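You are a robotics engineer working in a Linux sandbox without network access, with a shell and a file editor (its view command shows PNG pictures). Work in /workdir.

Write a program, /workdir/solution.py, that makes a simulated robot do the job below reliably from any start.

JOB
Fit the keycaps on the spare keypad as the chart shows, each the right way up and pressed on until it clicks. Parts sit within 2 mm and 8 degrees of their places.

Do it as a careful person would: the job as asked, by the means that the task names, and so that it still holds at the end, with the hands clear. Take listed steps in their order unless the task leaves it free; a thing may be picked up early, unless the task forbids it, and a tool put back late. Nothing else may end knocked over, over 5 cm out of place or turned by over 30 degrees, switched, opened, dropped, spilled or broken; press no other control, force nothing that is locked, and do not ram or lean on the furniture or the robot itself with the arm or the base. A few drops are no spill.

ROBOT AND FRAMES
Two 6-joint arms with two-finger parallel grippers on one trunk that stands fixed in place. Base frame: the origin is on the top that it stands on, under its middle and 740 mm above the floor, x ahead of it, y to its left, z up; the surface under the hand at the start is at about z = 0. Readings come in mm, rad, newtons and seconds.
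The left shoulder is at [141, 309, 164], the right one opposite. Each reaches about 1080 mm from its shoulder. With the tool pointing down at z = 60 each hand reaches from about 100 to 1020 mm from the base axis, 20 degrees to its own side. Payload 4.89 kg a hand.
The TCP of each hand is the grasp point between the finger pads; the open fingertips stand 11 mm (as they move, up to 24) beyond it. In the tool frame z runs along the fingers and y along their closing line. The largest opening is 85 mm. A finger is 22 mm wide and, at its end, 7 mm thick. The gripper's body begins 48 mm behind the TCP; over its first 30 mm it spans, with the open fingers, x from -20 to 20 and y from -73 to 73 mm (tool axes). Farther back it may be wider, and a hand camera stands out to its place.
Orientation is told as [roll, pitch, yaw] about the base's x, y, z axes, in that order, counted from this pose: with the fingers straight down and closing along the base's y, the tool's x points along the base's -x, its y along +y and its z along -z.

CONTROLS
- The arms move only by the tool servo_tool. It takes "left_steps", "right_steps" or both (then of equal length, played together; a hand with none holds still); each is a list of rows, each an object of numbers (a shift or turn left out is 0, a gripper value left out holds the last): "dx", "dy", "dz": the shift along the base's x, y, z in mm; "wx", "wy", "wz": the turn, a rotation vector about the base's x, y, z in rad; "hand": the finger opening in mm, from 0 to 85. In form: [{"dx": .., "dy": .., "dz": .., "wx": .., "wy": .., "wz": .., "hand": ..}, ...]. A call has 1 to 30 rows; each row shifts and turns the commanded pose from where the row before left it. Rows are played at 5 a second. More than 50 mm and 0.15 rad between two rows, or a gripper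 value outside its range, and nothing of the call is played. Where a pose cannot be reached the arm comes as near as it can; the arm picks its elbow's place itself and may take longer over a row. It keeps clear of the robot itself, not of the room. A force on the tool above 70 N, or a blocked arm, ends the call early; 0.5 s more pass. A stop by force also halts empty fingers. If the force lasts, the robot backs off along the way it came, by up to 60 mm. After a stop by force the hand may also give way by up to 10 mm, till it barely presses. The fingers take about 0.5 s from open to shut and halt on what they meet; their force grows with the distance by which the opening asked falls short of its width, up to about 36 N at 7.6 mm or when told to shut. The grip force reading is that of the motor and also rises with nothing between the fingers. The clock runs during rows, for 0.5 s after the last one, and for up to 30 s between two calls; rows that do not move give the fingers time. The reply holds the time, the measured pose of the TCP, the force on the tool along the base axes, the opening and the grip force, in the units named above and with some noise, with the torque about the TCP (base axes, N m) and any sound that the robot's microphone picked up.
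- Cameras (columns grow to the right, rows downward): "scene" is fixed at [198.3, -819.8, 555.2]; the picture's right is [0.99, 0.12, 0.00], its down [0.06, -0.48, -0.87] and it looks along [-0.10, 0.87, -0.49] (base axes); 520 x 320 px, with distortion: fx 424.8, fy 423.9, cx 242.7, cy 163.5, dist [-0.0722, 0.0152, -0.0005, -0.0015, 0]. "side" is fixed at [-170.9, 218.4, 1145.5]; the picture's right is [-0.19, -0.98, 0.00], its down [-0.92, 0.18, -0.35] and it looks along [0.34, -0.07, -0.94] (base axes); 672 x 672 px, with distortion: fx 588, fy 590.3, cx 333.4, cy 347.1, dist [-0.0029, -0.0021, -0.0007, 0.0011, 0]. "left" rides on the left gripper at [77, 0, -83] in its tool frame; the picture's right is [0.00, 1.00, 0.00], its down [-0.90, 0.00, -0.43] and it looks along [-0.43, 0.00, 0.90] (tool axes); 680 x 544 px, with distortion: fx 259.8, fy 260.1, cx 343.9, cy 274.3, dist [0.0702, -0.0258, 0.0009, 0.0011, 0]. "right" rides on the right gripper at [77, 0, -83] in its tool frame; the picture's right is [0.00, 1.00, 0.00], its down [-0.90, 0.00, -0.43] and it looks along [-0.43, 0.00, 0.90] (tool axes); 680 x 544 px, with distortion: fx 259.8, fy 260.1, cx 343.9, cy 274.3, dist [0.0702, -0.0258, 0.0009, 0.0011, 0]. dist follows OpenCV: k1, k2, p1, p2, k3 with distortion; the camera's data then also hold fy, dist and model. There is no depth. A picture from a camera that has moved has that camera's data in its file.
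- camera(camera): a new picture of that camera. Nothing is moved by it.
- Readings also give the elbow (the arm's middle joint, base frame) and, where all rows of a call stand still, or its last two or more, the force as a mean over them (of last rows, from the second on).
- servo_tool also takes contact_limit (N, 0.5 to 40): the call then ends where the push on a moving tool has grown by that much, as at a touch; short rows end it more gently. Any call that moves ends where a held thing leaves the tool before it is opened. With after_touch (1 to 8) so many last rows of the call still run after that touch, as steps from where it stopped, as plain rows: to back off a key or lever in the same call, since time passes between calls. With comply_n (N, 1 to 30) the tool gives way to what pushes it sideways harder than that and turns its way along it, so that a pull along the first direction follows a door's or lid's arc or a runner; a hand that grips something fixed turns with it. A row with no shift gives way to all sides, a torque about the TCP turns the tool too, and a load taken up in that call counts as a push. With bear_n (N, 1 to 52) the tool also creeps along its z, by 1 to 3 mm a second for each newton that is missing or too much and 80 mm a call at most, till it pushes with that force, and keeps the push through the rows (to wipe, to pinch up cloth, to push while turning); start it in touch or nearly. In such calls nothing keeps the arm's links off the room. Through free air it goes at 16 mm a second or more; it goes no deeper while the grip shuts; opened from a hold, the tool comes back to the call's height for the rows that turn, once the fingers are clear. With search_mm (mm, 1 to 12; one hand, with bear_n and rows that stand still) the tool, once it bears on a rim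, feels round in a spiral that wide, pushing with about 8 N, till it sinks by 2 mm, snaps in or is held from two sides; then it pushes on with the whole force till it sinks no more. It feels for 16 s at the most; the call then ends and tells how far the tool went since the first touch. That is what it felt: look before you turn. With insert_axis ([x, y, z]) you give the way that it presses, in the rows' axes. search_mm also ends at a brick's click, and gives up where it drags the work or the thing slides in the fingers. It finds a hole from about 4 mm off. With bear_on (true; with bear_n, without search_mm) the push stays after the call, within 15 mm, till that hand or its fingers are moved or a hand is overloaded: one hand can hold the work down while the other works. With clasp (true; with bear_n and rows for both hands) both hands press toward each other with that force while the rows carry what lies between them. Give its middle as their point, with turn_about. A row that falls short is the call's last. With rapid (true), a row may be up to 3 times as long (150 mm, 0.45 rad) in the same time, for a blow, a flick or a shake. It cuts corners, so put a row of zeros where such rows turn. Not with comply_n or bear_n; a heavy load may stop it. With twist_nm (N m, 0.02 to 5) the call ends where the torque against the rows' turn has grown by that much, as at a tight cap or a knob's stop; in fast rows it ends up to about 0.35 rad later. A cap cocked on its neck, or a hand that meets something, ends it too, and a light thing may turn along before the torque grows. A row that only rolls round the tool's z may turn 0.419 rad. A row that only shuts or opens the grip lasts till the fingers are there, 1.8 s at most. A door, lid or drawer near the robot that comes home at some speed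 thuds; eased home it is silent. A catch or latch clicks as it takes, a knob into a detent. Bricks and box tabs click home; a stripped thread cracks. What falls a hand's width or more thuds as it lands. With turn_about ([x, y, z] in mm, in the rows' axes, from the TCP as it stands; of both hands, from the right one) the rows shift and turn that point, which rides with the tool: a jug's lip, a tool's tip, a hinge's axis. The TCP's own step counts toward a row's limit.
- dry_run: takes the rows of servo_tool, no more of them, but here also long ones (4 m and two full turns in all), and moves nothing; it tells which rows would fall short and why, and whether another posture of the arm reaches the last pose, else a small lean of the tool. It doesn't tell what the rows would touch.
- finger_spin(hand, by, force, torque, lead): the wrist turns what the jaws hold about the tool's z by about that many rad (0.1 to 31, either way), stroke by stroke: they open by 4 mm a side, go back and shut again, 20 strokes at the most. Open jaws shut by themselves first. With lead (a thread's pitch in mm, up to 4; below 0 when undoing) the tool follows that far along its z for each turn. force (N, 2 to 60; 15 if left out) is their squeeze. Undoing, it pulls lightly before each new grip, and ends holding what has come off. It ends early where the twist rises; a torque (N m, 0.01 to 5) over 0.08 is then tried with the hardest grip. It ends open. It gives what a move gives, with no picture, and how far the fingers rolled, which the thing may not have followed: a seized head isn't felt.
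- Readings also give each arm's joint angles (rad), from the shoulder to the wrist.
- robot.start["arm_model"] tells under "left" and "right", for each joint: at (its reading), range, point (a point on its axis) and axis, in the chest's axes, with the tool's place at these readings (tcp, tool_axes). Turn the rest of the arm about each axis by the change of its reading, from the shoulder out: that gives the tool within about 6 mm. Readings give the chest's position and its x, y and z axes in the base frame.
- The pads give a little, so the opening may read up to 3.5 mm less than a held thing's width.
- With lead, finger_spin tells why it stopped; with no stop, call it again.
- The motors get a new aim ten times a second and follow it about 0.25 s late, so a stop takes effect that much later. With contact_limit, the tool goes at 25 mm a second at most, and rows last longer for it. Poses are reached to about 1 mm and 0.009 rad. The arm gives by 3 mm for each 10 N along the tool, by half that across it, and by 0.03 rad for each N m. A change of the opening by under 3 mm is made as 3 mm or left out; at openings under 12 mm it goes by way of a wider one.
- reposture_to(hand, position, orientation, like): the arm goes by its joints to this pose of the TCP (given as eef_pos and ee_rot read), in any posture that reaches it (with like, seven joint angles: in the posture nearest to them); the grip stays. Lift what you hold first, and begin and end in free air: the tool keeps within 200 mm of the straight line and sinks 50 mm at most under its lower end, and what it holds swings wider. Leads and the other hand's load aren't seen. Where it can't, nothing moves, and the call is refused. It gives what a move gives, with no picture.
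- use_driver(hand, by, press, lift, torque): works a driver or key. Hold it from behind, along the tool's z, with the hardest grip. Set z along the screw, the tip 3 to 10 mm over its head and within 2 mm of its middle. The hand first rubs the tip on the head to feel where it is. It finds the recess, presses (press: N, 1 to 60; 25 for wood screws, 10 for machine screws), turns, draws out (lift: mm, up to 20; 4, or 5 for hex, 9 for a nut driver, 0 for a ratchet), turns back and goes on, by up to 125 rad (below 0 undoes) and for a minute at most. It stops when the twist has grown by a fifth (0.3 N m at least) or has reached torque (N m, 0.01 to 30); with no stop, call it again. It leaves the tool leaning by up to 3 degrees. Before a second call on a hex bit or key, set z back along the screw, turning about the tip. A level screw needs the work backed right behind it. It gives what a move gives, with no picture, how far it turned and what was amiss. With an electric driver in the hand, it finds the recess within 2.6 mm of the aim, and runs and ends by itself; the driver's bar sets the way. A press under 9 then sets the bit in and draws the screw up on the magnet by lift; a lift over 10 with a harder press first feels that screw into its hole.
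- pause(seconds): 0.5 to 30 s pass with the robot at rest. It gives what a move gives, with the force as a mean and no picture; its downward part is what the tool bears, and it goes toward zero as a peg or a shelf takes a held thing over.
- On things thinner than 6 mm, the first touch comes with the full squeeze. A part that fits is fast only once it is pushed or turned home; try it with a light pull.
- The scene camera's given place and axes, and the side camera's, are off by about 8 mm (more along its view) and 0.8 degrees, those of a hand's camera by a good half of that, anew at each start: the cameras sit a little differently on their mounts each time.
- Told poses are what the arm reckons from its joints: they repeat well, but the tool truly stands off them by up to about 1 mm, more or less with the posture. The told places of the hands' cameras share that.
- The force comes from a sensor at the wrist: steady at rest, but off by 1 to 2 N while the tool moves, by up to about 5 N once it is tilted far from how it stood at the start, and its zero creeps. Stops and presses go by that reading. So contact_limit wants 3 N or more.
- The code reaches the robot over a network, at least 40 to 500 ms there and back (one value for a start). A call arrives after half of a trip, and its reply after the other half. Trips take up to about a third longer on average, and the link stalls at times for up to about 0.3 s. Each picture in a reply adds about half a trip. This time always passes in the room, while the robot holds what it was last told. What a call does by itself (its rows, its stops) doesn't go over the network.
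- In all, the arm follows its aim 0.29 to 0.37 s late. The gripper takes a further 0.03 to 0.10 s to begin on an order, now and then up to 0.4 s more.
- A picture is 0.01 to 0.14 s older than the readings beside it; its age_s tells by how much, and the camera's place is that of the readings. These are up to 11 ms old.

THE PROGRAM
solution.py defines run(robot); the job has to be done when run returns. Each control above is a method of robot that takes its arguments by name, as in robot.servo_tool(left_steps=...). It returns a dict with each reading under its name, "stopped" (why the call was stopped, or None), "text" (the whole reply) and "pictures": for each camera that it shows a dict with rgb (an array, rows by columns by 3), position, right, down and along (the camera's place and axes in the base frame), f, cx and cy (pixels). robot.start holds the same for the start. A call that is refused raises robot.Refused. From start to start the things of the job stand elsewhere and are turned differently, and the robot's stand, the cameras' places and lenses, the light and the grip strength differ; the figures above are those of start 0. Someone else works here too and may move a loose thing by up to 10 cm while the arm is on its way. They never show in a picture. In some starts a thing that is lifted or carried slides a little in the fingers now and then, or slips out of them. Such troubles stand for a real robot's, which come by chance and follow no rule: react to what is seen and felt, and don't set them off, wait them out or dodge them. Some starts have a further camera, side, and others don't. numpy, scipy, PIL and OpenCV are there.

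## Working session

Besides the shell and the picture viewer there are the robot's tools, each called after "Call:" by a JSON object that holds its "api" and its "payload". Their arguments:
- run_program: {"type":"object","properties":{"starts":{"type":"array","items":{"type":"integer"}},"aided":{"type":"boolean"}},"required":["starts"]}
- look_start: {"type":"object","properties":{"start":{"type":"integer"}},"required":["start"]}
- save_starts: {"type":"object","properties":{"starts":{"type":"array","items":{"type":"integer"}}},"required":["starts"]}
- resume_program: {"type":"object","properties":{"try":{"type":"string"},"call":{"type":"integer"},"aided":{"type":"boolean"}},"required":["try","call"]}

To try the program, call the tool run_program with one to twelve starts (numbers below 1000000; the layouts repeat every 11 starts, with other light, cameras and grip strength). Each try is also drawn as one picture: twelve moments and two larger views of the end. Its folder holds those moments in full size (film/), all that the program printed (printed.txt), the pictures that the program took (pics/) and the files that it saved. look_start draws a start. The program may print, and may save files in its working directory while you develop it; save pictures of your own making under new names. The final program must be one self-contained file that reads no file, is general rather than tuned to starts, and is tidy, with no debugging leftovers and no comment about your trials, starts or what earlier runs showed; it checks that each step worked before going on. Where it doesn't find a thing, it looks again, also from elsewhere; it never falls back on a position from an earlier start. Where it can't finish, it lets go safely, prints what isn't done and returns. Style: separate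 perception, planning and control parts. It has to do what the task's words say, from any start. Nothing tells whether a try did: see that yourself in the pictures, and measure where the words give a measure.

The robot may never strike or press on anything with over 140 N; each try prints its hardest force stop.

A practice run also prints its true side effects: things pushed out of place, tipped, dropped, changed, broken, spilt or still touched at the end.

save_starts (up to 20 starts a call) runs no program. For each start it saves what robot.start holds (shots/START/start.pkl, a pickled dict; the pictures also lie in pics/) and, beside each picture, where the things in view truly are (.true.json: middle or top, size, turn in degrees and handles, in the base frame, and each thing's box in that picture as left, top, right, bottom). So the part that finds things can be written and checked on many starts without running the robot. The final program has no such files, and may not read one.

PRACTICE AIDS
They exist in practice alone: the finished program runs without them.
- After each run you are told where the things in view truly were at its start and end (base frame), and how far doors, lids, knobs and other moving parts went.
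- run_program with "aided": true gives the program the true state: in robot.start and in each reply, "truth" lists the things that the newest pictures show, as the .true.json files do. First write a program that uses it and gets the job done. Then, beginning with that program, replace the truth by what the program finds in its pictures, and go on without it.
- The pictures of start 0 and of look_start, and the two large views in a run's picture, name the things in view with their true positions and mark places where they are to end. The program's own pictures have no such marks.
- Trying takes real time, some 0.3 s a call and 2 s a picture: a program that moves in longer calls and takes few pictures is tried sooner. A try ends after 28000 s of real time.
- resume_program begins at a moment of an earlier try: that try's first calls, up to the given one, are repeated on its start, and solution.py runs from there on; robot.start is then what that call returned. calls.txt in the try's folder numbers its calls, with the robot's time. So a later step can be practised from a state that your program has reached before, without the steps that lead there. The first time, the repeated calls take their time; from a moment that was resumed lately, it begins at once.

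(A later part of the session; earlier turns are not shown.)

View /workdir/tmp/all.png

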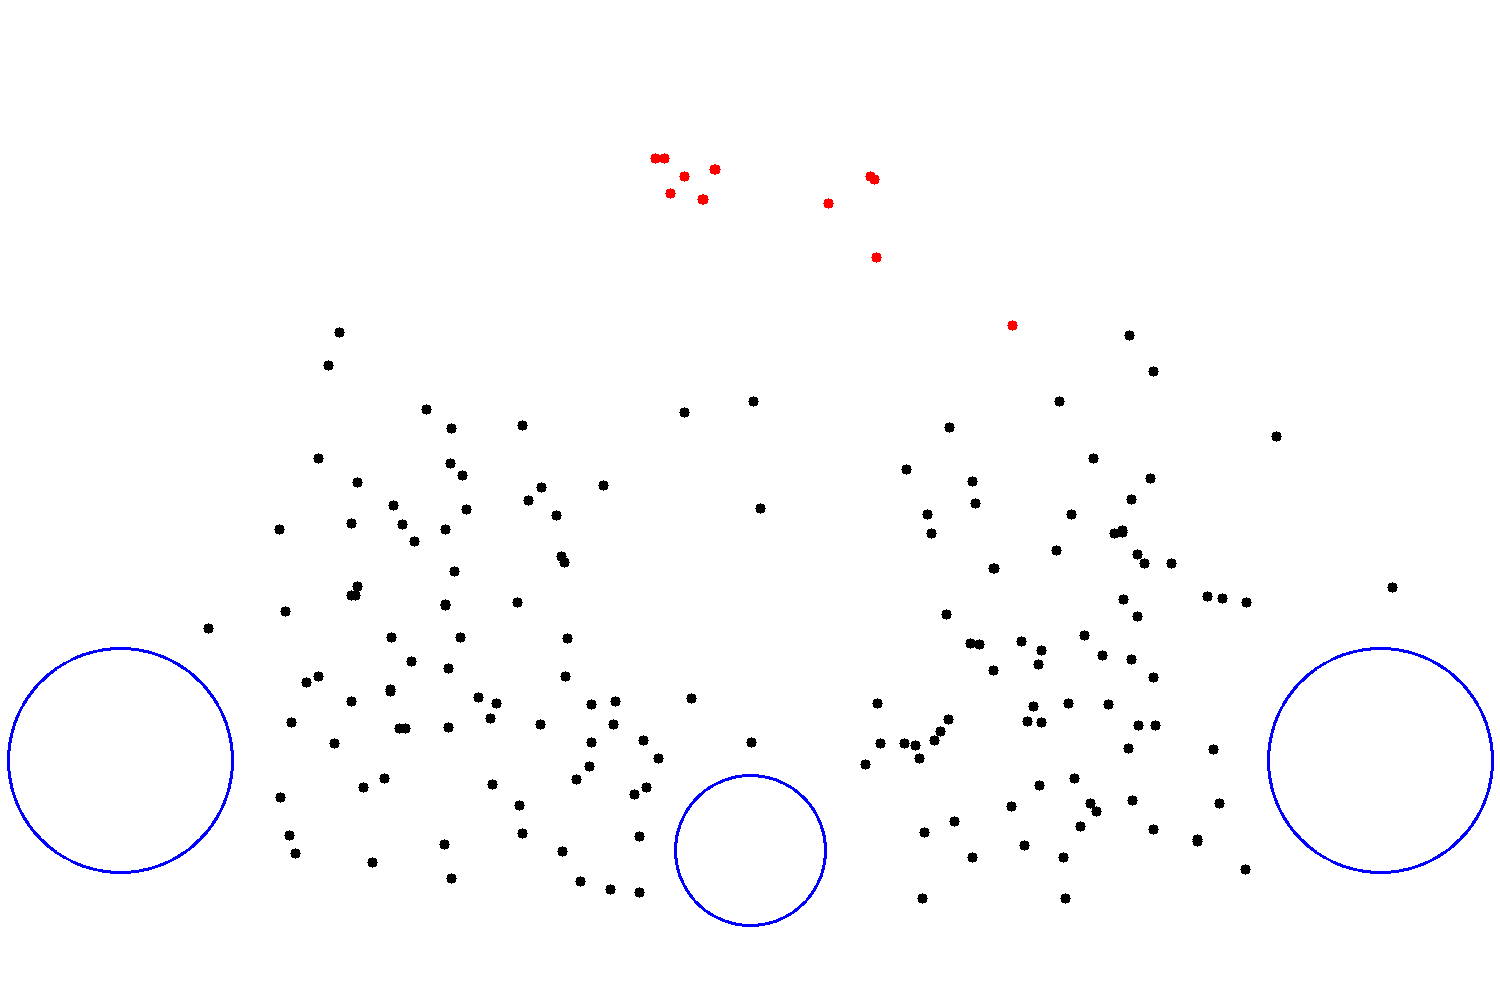

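```bash
cd /workdir; python3 -c "
import cv2,numpy as np
ims=[cv2.imread(f'shots/{i}/pics/000_scene.png') for i in range(20)]
cv2.imwrite('tmp/scene0.png',np.vstack([np.hstack(ims[3*k:3*k+3]) for k in range(4)]))
ims=[cv2.imread(f'shots/{i}/pics/000_side.png') for i in range(12,20)]
for k in range(2):
    cv2.imwrite(f'tmp/side{k+3}.png',np.vstack([np.hstack(ims[4*k:4*k+2]),np.hstack(ims[4*k+2:4*k+4])]))
"
```

```text
(no output)
```

View /workdir/tmp/scene0.png

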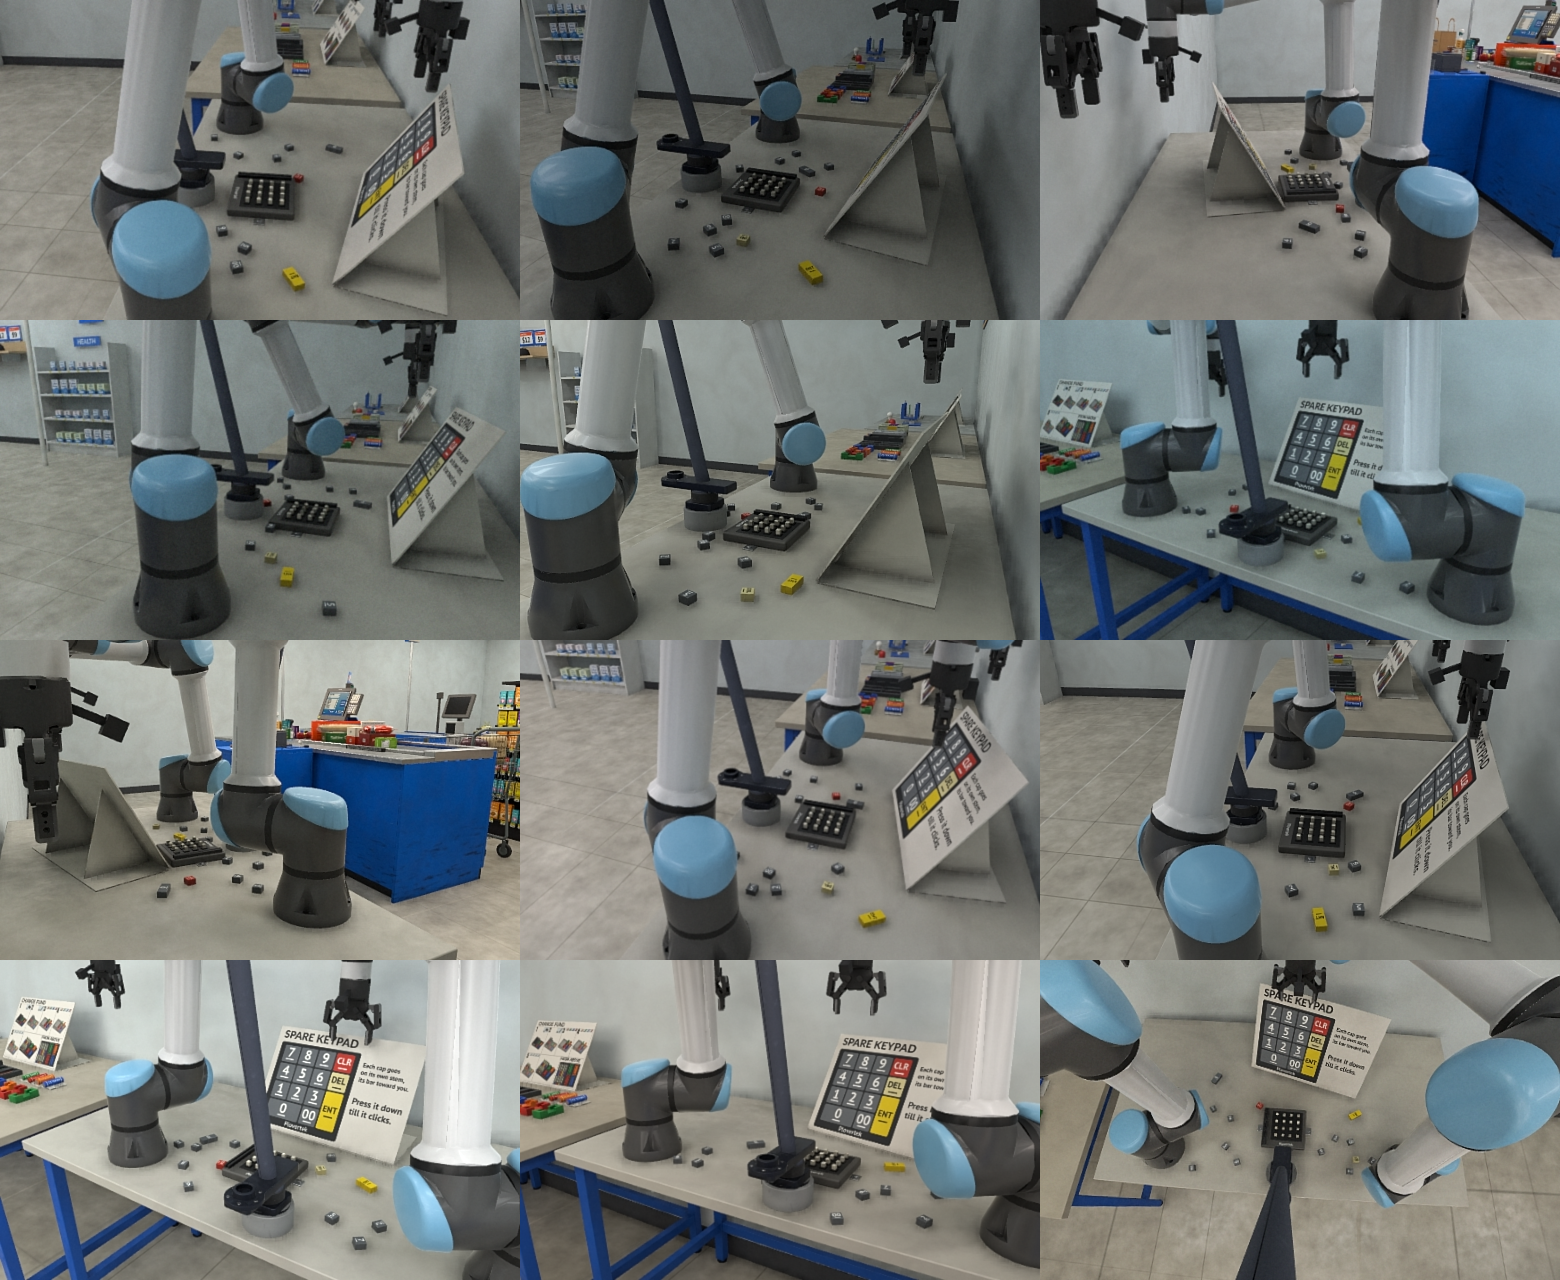

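View /workdir/tmp/side3.png

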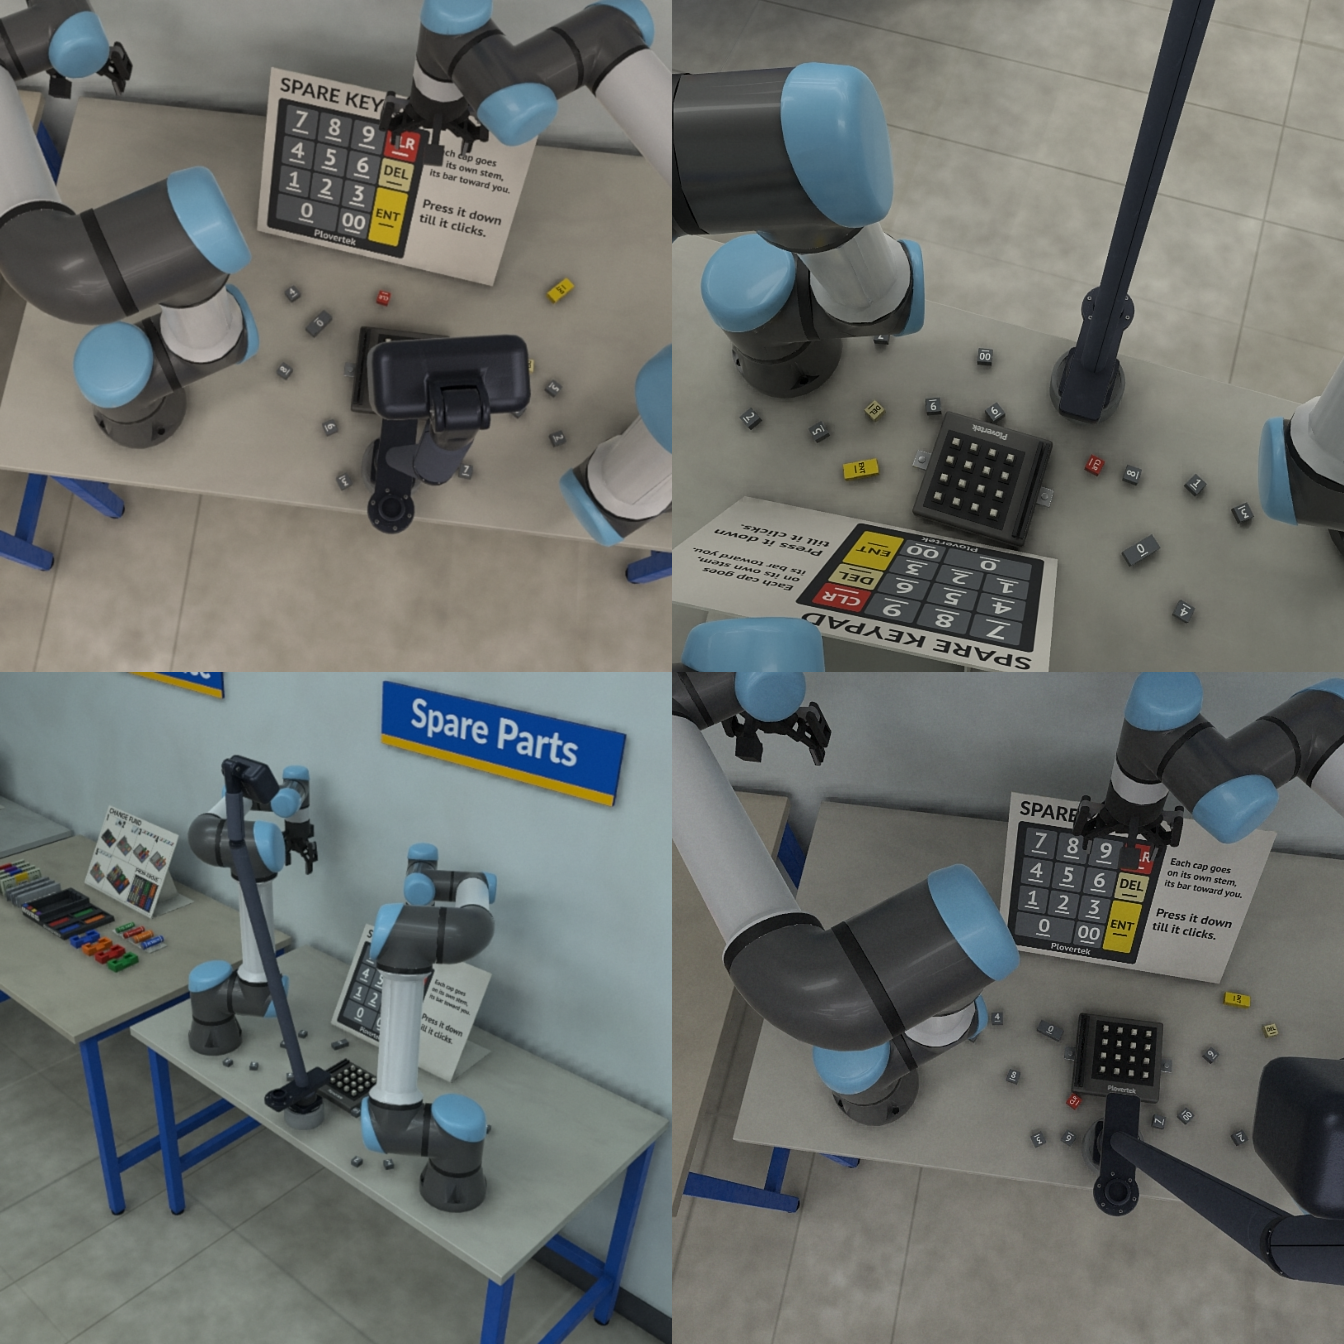

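View /workdir/tmp/side4.png

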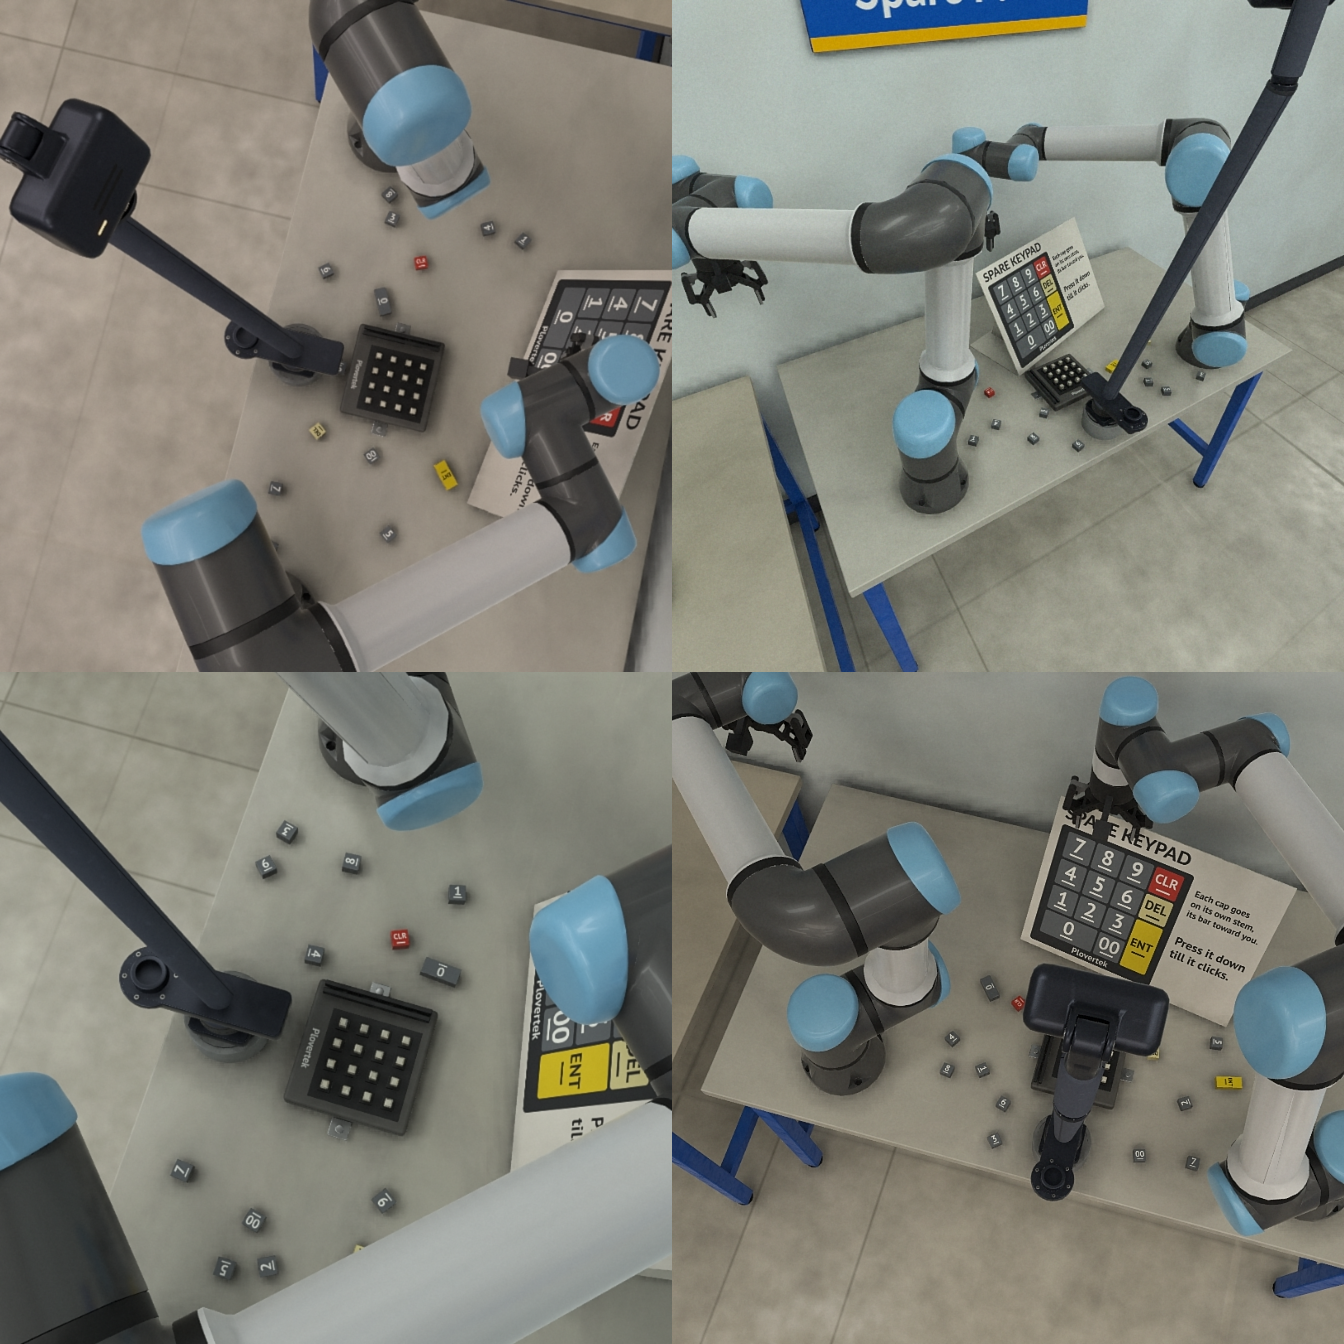

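```bash
cd /workdir; mkdir -p dev; cat > dev/lib0.py <<'EOF'
import numpy as np, time, pickle, os
from scipy.spatial.transform import Rotation as Rot
R0=np.diag([-1.,1.,-1.])
def pose(r,h):
    return np.array(r[h+'_eef_pos'],float), Rot.from_euler('xyz',r[h+'_ee_rot']).as_matrix()
def rows_to(p0,Ra,p1,Rb,step=40,rstep=0.12,hand=None):
    d=np.array(p1,float)-p0; w=Rot.from_matrix(Rb@Ra.T).as_rotvec()
    n=int(max(1,np.ceil(np.linalg.norm(d)/step),np.ceil(np.linalg.norm(w)/rstep)))
    row=dict(dx=d[0]/n,dy=d[1]/n,dz=d[2]/n,wx=w[0]/n,wy=w[1]/n,wz=w[2]/n)
    row={k:float(v) for k,v in row.items()}
    if hand is not None: row['hand']=hand
    return [dict(row) for _ in range(n)]
class B:
    def __init__(s,robot): s.robot=robot; s.r=robot.start; s.log=[]
    def go(s,h,p,yaw=0,R=None,hand=None,step=40,**kw):
        p0,Ra=pose(s.r,h)
        Rb=Rot.from_euler('z',yaw,degrees=True).as_matrix() if R is None else R
        rows=rows_to(p0,Ra,p,Rb,hand=hand,step=step)
        for i in range(0,len(rows),30):
            t=time.time()
            s.r=s.robot.servo_tool(**{h+'_steps':rows[i:i+30]},**kw)
            s.log.append(s.r)
        print('go',h,np.round(p,1),yaw,'->',s.r[h+'_eef_pos'],s.r[h+'_ee_rot'],'F',s.r[h+'_contact_force'],'w',s.r[h+'_width'],s.r['stopped'],list(s.r['pictures']),'t',s.r['clock'],round(time.time()-t,1))
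        return s.r
    def cam(s,c):
        r=s.robot.camera(camera=c); s.log.append(r); return r
    def save(s): pickle.dump(s.log,open('log.pkl','wb'))
EOF
cat > dev/e1.py <<'EOF'
def run(robot):
    b=B(robot)
    print(os.getcwd(), os.listdir('.'))
    print([m for m in dir(robot) if not m.startswith('_')])
    r=robot.dry_run(right_steps=[dict(dx=-250,dy=-20,dz=0),dict(dz=-150),dict(dx=-200),dict(dy=-300)])
    print(r)
    b.go('right',[260,-10,300])
    print(b.r['text'])
    r=b.cam('right'); print(r.keys(), r['text'])
    b.go('right',[260,-10,180]); b.cam('right')
    b.go('right',[220,-10,100]); b.cam('right')
    b.go('right',[200,-10,70],hand=20); b.cam('right'); b.cam('scene'); b.cam('side')
    b.go('right',[200,-10,70],hand=0); b.cam('right')
    b.save()
EOF
cat dev/lib0.py dev/e1.py > solution.py
```

```text
(no output)
```

Call:
{"api": "run_program", "payload": {"starts": [0], "aided": true}}

```text
start 0: the program ran to its end; ended at 9 s after 13 calls; force stops 0; side effects: none; picture: runs/003_start0/film.png
truly, at the start (base frame, mm): seven keycap middle [26.0, -231.0, 7.0], turned -1.0 degrees; eight keycap middle [-2.0, 303.0, 7.0], turned 102.0 degrees; nine keycap middle [87.0, -132.0, 7.0], turned -67.0 degrees; four keycap middle [186.0, 197.0, 7.0], turned 109.0 degrees; five keycap middle [139.0, -181.0, 7.0], turned -116.0 degrees; six keycap middle [30.0, 154.0, 7.0], turned 24.0 degrees; one keycap middle [218.0, 266.0, 7.0], turned 125.0 degrees; two keycap middle [67.0, -309.0, 7.0], turned 55.0 degrees; three keycap middle [82.0, 201.0, 7.0], turned -124.0 degrees; clear keycap middle [243.0, 98.0, 7.0], turned 63.0 degrees; delete keycap middle [68.0, -252.0, 7.0], turned 99.0 degrees; double zero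 keycap middle [130.0, -235.0, 7.0], turned 112.0 degrees; zero keycap middle [345.0, 274.0, 7.0], turned -27.0 degrees; enter keycap middle [234.0, -254.0, 7.0], turned -150.0 degrees; keypad chart middle [449.0, -80.0, 133.0], turned -105.0 degrees
truly, at the end (base frame, mm): seven keycap middle [26.0, -231.0, 7.0], turned -1.0 degrees; eight keycap middle [-2.0, 303.0, 7.0], turned 102.0 degrees; nine keycap middle [87.0, -132.0, 7.0], turned -67.0 degrees; four keycap middle [186.0, 197.0, 7.0], turned 109.0 degrees; five keycap middle [139.0, -181.0, 7.0], turned -116.0 degrees; six keycap middle [30.0, 154.0, 7.0], turned 24.0 degrees; two keycap middle [67.0, -309.0, 7.0], turned 55.0 degrees; three keycap middle [82.0, 201.0, 7.0], turned -124.0 degrees; clear keycap middle [243.0, 98.0, 7.0], turned 63.0 degrees; delete keycap middle [68.0, -252.0, 7.0], turned 99.0 degrees; double zero keycap middle [130.0, -235.0, 7.0], turned 112.0 degrees; zero keycap middle [345.0, 274.0, 7.0], turned -27.0 degrees; enter keycap middle [234.0, -254.0, 7.0], turned -150.0 degrees; keypad chart middle [449.0, -80.0, 133.0], turned -105.0 degrees
 [0.0, 14.0]}, {'name': 'two keycap', 'centre': [67.0, -309.0, 7.0], 'size': [20.0, 20.0, 14.0], 'yaw': 55.0, 'tilt': 0, 'foot_top_z': [0.0, 14.0]}, {'name': 'three keycap', 'centre': [82.0, 201.0, 7.0], 'size': [20.0, 20.0, 14.0], 'yaw': -124.0, 'tilt': 0, 'foot_top_z': [0.0, 14.0]}, {'name': 'clear keycap', 'centre': [243.0, 98.0, 7.0], 'size': [20.0, 20.0, 14.0], 'yaw': 63.0, 'tilt': 0, 'foot_top_z': [0.0, 14.0]}, {'name': 'delete keycap', 'centre': [68.0, -252.0, 7.0], 'size': [20.0, 20.0, 14.0], 'yaw': 99.0, 'tilt': 0, 'foot_top_z': [0.0, 14.0]}, {'name': 'double zero keycap', 'centre': [130.0, -235.0, 7.0], 'size': [20.0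, 20.0, 14.0], 'yaw': 112.0, 'tilt': 0, 'foot_top_z': [0.0, 14.0]}, {'name': 'zero keycap', 'centre': [345.0, 274.0, 7.0], 'size': [45.0, 20.0, 14.0], 'yaw': -27.0, 'tilt': 0, 'foot_top_z': [0.0, 14.0]}, {'name': 'enter keycap', 'centre': [234.0, -254.0, 7.0], 'size': [20.0, 45.0, 14.0], 'yaw': -150.0, 'tilt': 0, 'foot_top_z': [0.0, 14.0]}, {'name': 'keypad chart', 'centre': [449.0, -80.0, 133.0], 'size': [420.0, 193.0, 265.0], 'yaw': -105.0, 'tilt': 0, 'foot_top_z': [0.0, 265.0]}], 'pictures': {}}
go right [260 -10 300] 0 -> [259.8, -10.3, 299.7] [0.0, -0.002, 0.0] F [0.6, 0.8, 0.2] w 85.1 None [] t 2.0 1.2
clock: 2.0
left_eef_pos: [478.8, 559.8, 285.0]
left_ee_rot: [0.0, 0.0, 0.0]
left_contact_force: [-0.1, 0.1, 0.1]
left_torque: [-0.01, -0.01, 0.0]
left_width: 85.1
left_grip_force: 0.2
left_joint angles: [-0.63, -0.159, 0.0, 1.874, 1.716, 1.571, -0.63]
left_elbow: [9.9, 375.0, 583.9]
right_eef_pos: [259.8, -10.3, 299.7]
right_ee_rot: [0.0, -0.002, 0.0]
right_contact_force: [0.6, 0.8, 0.2]
right_torque: [-0.09, 0.1, -0.02]
right_width: 85.1
right_grip_force: 0.1
right_joint angles: [0.82, -0.127, 0.0, 1.81, 1.684, 1.573, 0.819]
right_elbow: [18.0, -454.1, 586.0]
right joints allow a turn about the tool's z of: [2.094, -3.84]
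chest position: [-0.0, 0.0, 163.9]
chest axes: [[1.0, -0.0001, 0.0], [0.0001, 1.0, 0.0], [0.0, 0.0, 1.0]]
dict_keys(['stopped', 'text', 'taken', 'truth', 'pictures']) taken
go right [260 -10 180] 0 -> [260.4, -9.7, 180.2] [-0.001, 0.002, 0.002] F [0.2, 0.3, 0.8] w 85.1 None [] t 3.4 0.8
go right [220 -10 100] 0 -> [219.7, -9.9, 99.9] [-0.001, 0.0, 0.0] F [0.6, 0.6, 0.4] w 85.1 None [] t 4.9 0.9
go right [200 -10  70] 0 -> [200.1, -10.6, 70.4] [0.0, 0.002, 0.0] F [0.7, 0.4, 0.4] w 20.4 None [] t 6.5 1.0
go right [200 -10  70] 0 -> [200.2, -9.6, 69.3] [-0.001, 0.002, 0.0] F [0.6, 0.0, 0.6] w 0.0 None [] t 8.4 1.0
```

```bash
cd /workdir; ls -R runs/003_start0; cut -c1-1500 runs/003_start0/printed.txt | head -12; cat runs/003_start0/calls.txt | cut -c1-200
```

```text
runs/003_start0:
calls.txt
film
film.png
log.pkl
pics
printed.txt
solution.py

runs/003_start0/film:
00_0s.png
01_0s.png
02_7s.png
03_7s.png
04_7s.png
05_7s.png
06_7s.png
07_7s.png
08_7s.png
09_7s.png
10_9s.png
11_9s.png

runs/003_start0/pics:
000_left.json
000_left.png
000_right.json
000_right.png
000_scene.json
000_scene.png
000_side.json
000_side.png
003_right.json
003_right.png
005_right.json
005_right.png
007_right.json
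007_right.png
010_right.json
010_right.png
011_scene.json
011_scene.png
012_side.json
012_side.png
014_right.json
014_right.png
/workdir/runs/003_start0 ['.link', 'solution.py', 'printed.txt', 'pics']
['Refused', 'start']
{'stopped': None, 'text': "right hand would fall short: row 3, 4 (row 3: the arm would meet the robot's body; short by 56.0 mm and 0.0 rad; no clear posture reaches the last pose from here)", 'right hand would fall short': "row 3, 4 (row 3: the arm would meet the robot's body; short by 56.0 mm and 0.0 rad; no clear posture reaches the last pose from here)", 'truth': [{'name': 'seven keycap', 'centre': [26.0, -231.0, 7.0], 'size': [20.0, 20.0, 14.0], 'yaw': -1.0, 'tilt': 0, 'foot_top_z': [0.0, 14.0]}, {'name': 'eight keycap', 'centre': [-2.0, 303.0, 7.0], 'size': [20.0, 20.0, 14.0], 'yaw': 102.0, 'tilt': 0, 'foot_top_z': [0.0, 14.0]}, {'name': 'nine keycap', 'centre': [87.0, -132.0, 7.0], 'size': [20.0, 20.0, 14.0], 'yaw': -67.0, 'tilt': 0, 'foot_top_z': [0.0, 14.0]}, {'name': 'four keycap', 'centre': [186.0, 197.0, 7.0], 'size': [20.0, 20.0, 14.0], 'yaw': 109.0, 'tilt': 0, 'foot_top_z': [0.0, 14.0]}, {'name': 'five keycap', 'centre': [139.0, -181.0, 7.0], 'size': [20.0, 20.0, 14.0], 'yaw': -116.0, 'tilt': 0, 'foot_top_z': [0.0, 14.0]}, {'name': 'six keycap', 'centre': [30.0, 154.0, 7.0], 'size': [20.0, 20.0, 14.0], 'yaw': 24.0, 'tilt': 0, 'foot_top_z': [0.0, 14.0]}, {'name': 'one keycap', 'centre': [218.0, 266.0, 7.0], 'size': [20.0, 20.0, 14.0], 'yaw': 125.0, 'tilt': 0, 'foot_top_z': [0.0, 14.0]}, {'name': 'two keycap', 'centre': [67.0, -309.0, 7.0], 'size': [20.0, 20.0, 14.0], 'yaw': 55.0, 'tilt': 0, 'foot_top_z': [0.0, 14.0]}, {'name': 'three keycap', 'centre': [82.0, 201.
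go right [260 -10 300] 0 -> [259.8, -10.3, 299.7] [0.0, -0.002, 0.0] F [0.6, 0.8, 0.2] w 85.1 None [] t 2.0 1.2
clock: 2.0
left_eef_pos: [478.8, 559.8, 285.0]
left_ee_rot: [0.0, 0.0, 0.0]
left_contact_force: [-0.1, 0.1, 0.1]
left_torque: [-0.01, -0.01, 0.0]
left_width: 85.1
left_grip_force: 0.2
left_joint angles: [-0.63, -0.159, 0.0, 1.874, 1.716, 1.571, -0.63]
1 0.1 s dry_run
2 2.0 s servo_tool
3 2.1 s camera
4 3.4 s servo_tool
5 3.5 s camera
6 4.9 s servo_tool
7 5.0 s camera
8 6.5 s servo_tool
9 6.6 s camera
10 6.8 s camera
11 6.9 s camera
12 8.4 s servo_tool
13 8.5 s camera
```

View /workdir/runs/003_start0/film.png

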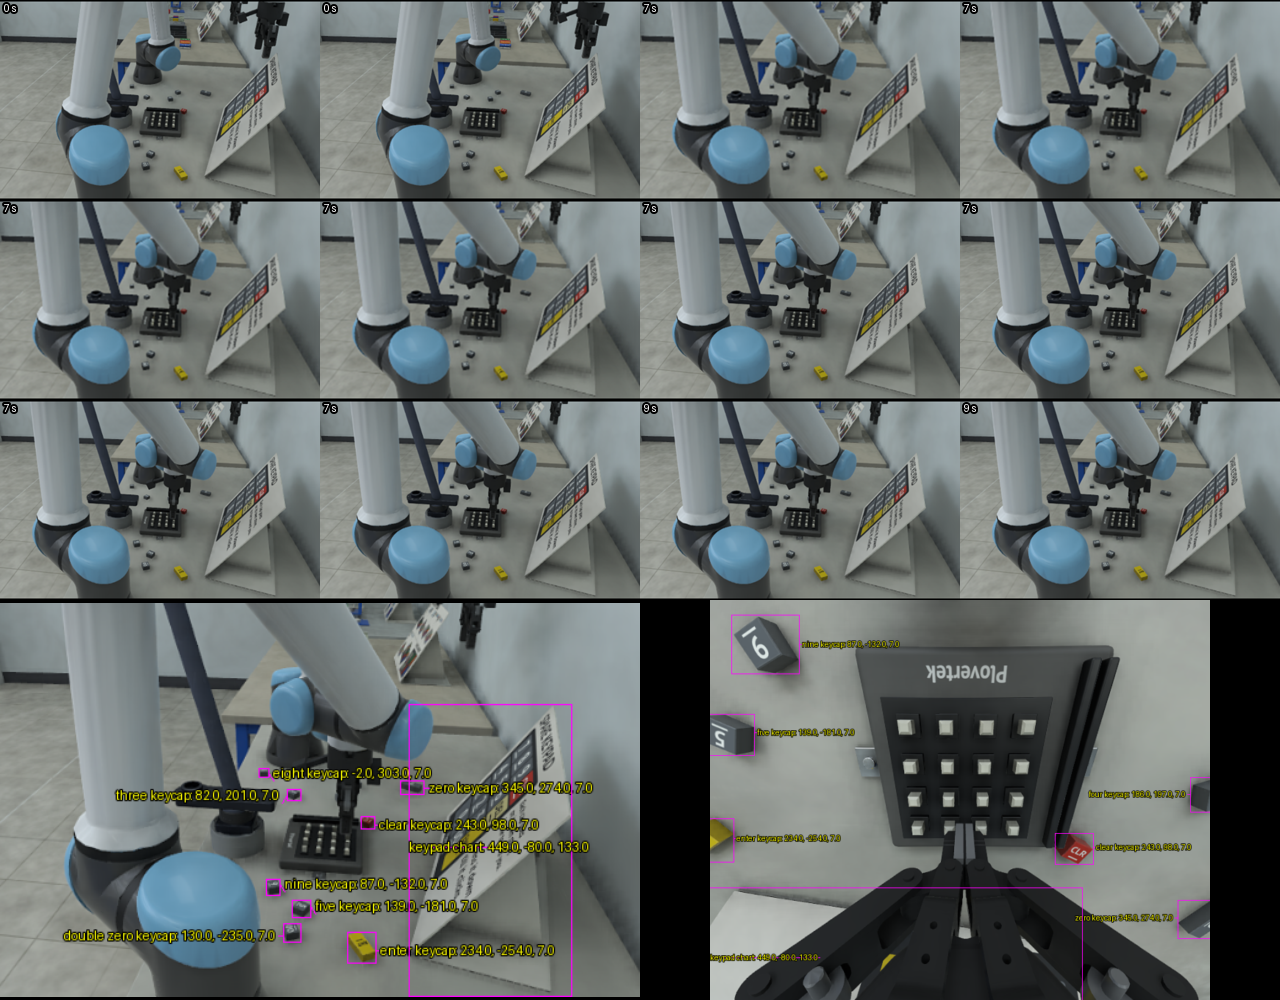

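```bash
cd /workdir; python3 -c "
import cv2,numpy as np
ims=[cv2.imread(f'runs/003_start0/pics/{n}_right.png') for n in ('003','005','007','010')]
cv2.imwrite('tmp/a.png',np.vstack([np.hstack(ims[:2]),np.hstack(ims[2:])]))
im=cv2.imread(f'runs/003_start0/pics/014_right.png')
cv2.imwrite('tmp/b.png',cv2.resize(im[0:380,0:600],None,fx=2.5,fy=2.5,interpolation=cv2.INTER_CUBIC))
"
```

```text
(no output)
```

View /workdir/tmp/a.png

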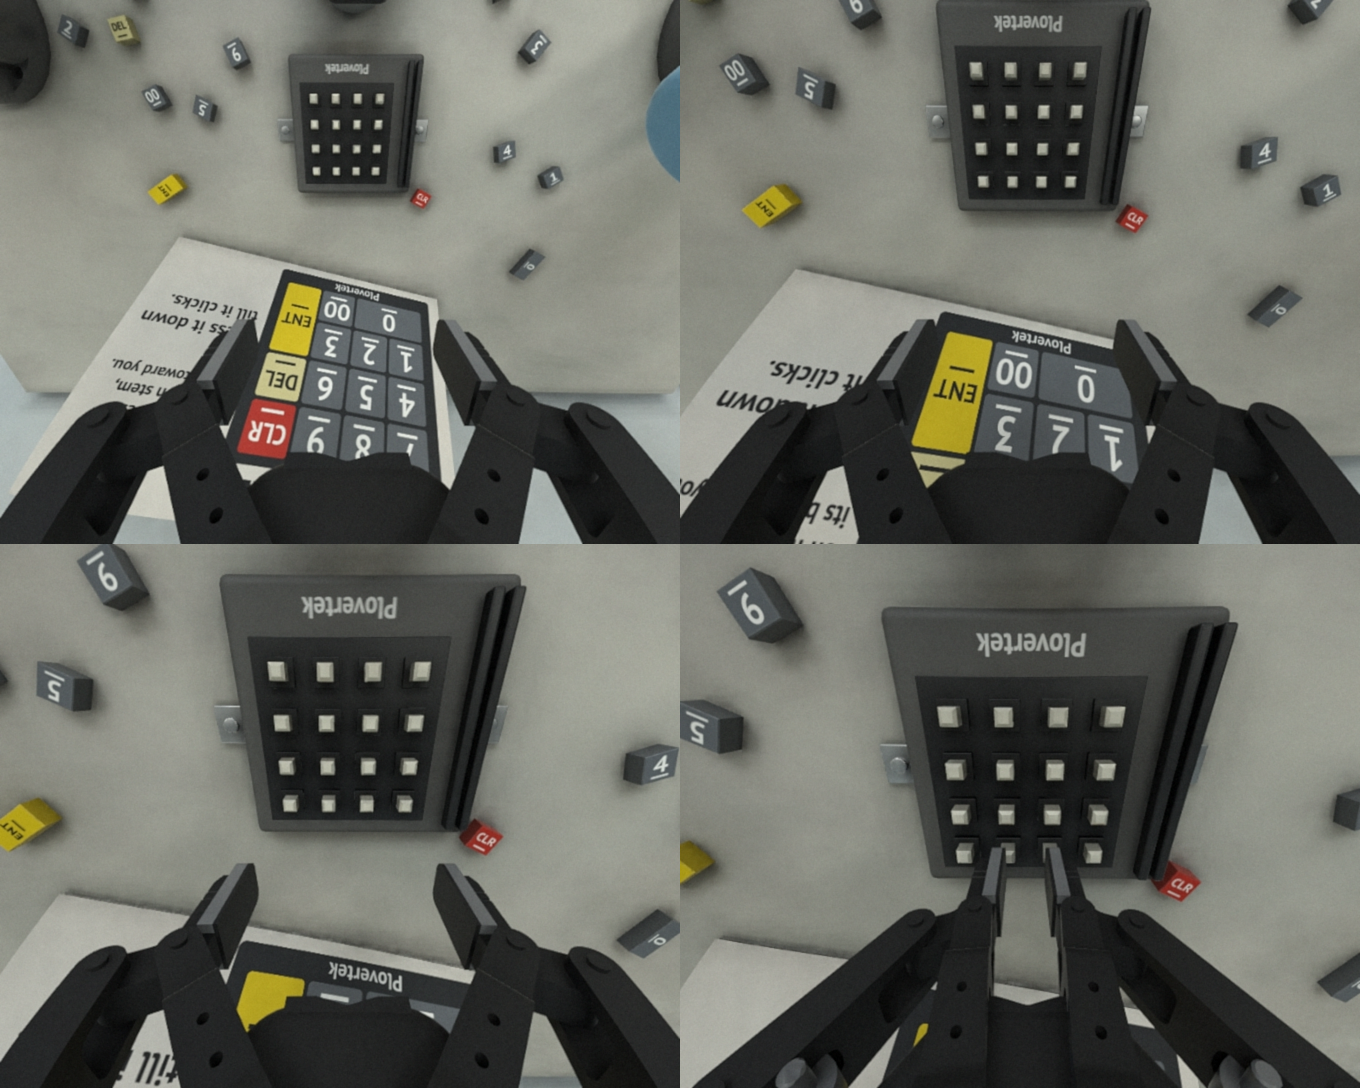

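View /workdir/tmp/b.png

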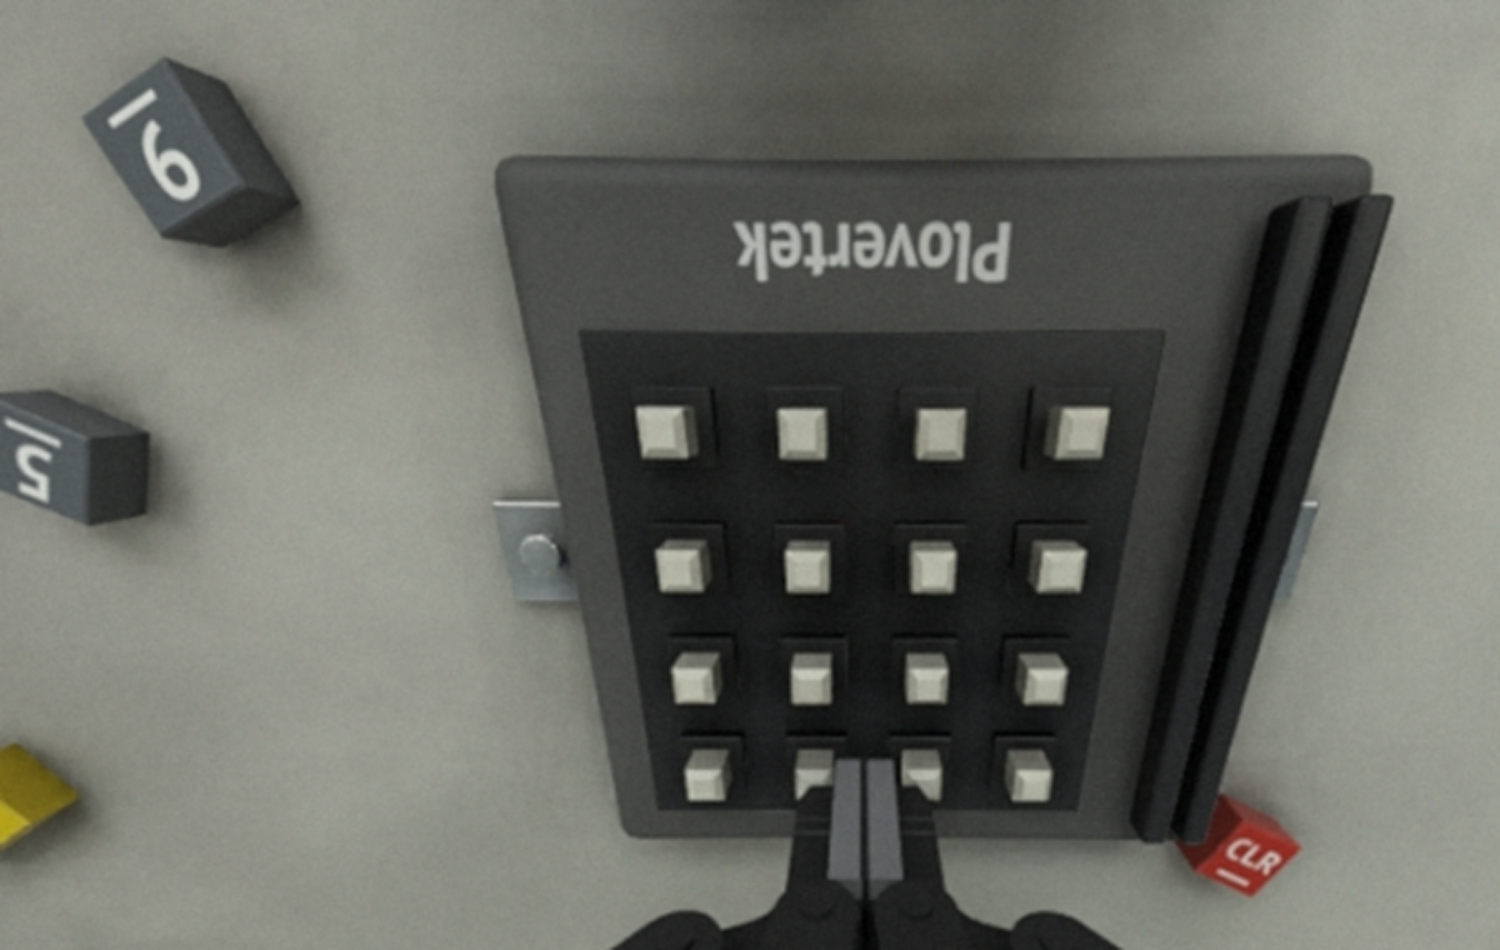

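```bash
cd /workdir; cat > dev/u.py <<'EOF'
import json,cv2,numpy as np,pickle,glob
np.set_printoptions(precision=2,suppress=True,linewidth=200)
def load(p):
    p=p.replace('.png','').replace('.json','')
    d=json.load(open(p+'.json')); d['rgb']=cv2.imread(p+'.png')[:,:,::-1].copy(); return d
def KR(c):
    K=np.array([[c['f'],0,c['cx']],[0,c.get('fy',c['f']),c['cy']],[0,0,1.]])
    R=np.array([c['right'],c['down'],c['along']],float)
    return K,R,np.array(c['position'],float),np.array(c.get('dist',[0]*5),float)
def proj(c,P):
    K,R,t,d=KR(c); P=np.asarray(P,float); q=(P.reshape(-1,3)-t)@R.T
    x=q[:,0]/q[:,2]; y=q[:,1]/q[:,2]; r2=x*x+y*y; k=1+d[0]*r2+d[1]*r2*r2+d[4]*r2**3
    xd=x*k+2*d[2]*x*y+d[3]*(r2+2*x*x); yd=y*k+d[2]*(r2+2*y*y)+2*d[3]*x*y
    return np.stack([K[0,0]*xd+K[0,2],K[1,1]*yd+K[1,2]],-1).reshape(P.shape[:-1]+(2,))
def rays(c,uv):
    K,R,t,d=KR(c); uv=np.asarray(uv,float).reshape(-1,1,2)
    n=cv2.undistortPointsIter(uv,K,d,None,None,(3,50,1e-9)).reshape(-1,2)
    v=np.c_[n,np.ones(len(n))]@R
    return t,v/np.linalg.norm(v,axis=1,keepdims=True)
def onz(c,uv,z):
    t,v=rays(c,uv); return t+v*((z-t[2])/v[:,2])[:,None]
def tri(obs):
    A=np.zeros((3,3));b=np.zeros(3)
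    for c,uv in obs:
        t,v=rays(c,uv); M=np.eye(3)-np.outer(v[0],v[0]); A+=M; b+=M@t
    p=np.linalg.solve(A,b)
    return p,[float(np.linalg.norm(proj(c,p)-uv)) for c,uv in obs]
def ortho(c,x0,x1,y0,y1,z,s):
    xs=np.arange(x1,x0,-1/s); ys=np.arange(y1,y0,-1/s)
    X,Y=np.meshgrid(xs,ys,indexing='ij'); uv=proj(c,np.stack([X,Y,np.full_like(X,z)],-1)).astype(np.float32)
    return cv2.remap(c['rgb'],uv[...,0],uv[...,1],cv2.INTER_CUBIC)
def save(n,im): cv2.imwrite(n,im[:,:,::-1] if im.ndim==3 else im)
EOF
cat > tmp/t.py <<'EOF'
import sys; sys.path.insert(0,'dev')
from u import *
C=[load(f'runs/003_start0/pics/{n}_right') for n in ('003','005','007','010','014')]
for c in C: print(c['position'],c['along'],c['right'])
# stems
allp=[]
for c in C[:3]:
    g=cv2.cvtColor(c['rgb'],cv2.COLOR_RGB2GRAY)
    n,l,st,ce=cv2.connectedComponentsWithStats((g>120).astype(np.uint8))
    pts=[ce[i] for i in range(1,n) if 40<st[i,4]<600 and st[i,4]>0.7*st[i,2]*st[i,3] and 260<ce[i][0]<440 and 0.7<st[i,2]/st[i,3]<1.4]
    print(len(pts))
    pts=np.array(pts); pts=pts[np.argsort(pts[:,1])]
    pts=np.concatenate([p[np.argsort(p[:,0])] for p in pts[-16:].reshape(4,4,2)])
    allp.append(pts)
for i in range(16): print(tri([(c,p[i]) for c,p in zip(C,allp)]))
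a=lambda u,v:np.array([u,v])/2.5
print('well corner',tri([(C[4],a(581,331)),(C[0],(300,83)),(C[1],(955-680,46))]))
print('well corner',tri([(C[4],a(1165,331)),(C[0],(397,83)),(C[1],(1102-680,46))]))
print('rail',tri([(C[4],a(1393,197)),(C[0],(423,61)),(C[1],(1149-680,9))]))
save('tmp/a.png',np.hstack([ortho(C[2],70,260,-110,110,z,4) for z in (20,36)]))
EOF
python3 tmp/t.py
```

```text
[182.4, -9.8, 383.3] [0.4314, 0.0005, -0.9022] [0.0003, 1.0, 0.0007]
[182.9, -9.4, 264.2] [0.4292, -0.0004, -0.9032] [0.0001, 1.0, -0.0004]
[142.3, -9.8, 183.7] [0.4299, -0.0004, -0.9029] [0.0002, 1.0, -0.0003]
[122.9, -10.6, 154.3] [0.4299, -0.0002, -0.9029] [0.0007, 1.0, 0.0002]
[122.8, -9.3, 152.9] [0.4299, -0.0, -0.9029] [0.0007, 1.0, 0.0003]
15Traceback (most recent call last):
  File "/workdir/tmp/t.py", line 13, in <module>
    pts=np.concatenate([p[np.argsort(p[:,0])] for p in pts[-16:].reshape(4,4,2)])
                                                       ~~~~~~~~~~~~~~~~~^^^^^^^
ValueError: cannot reshape array of size 30 into shape (4,4,2)
```

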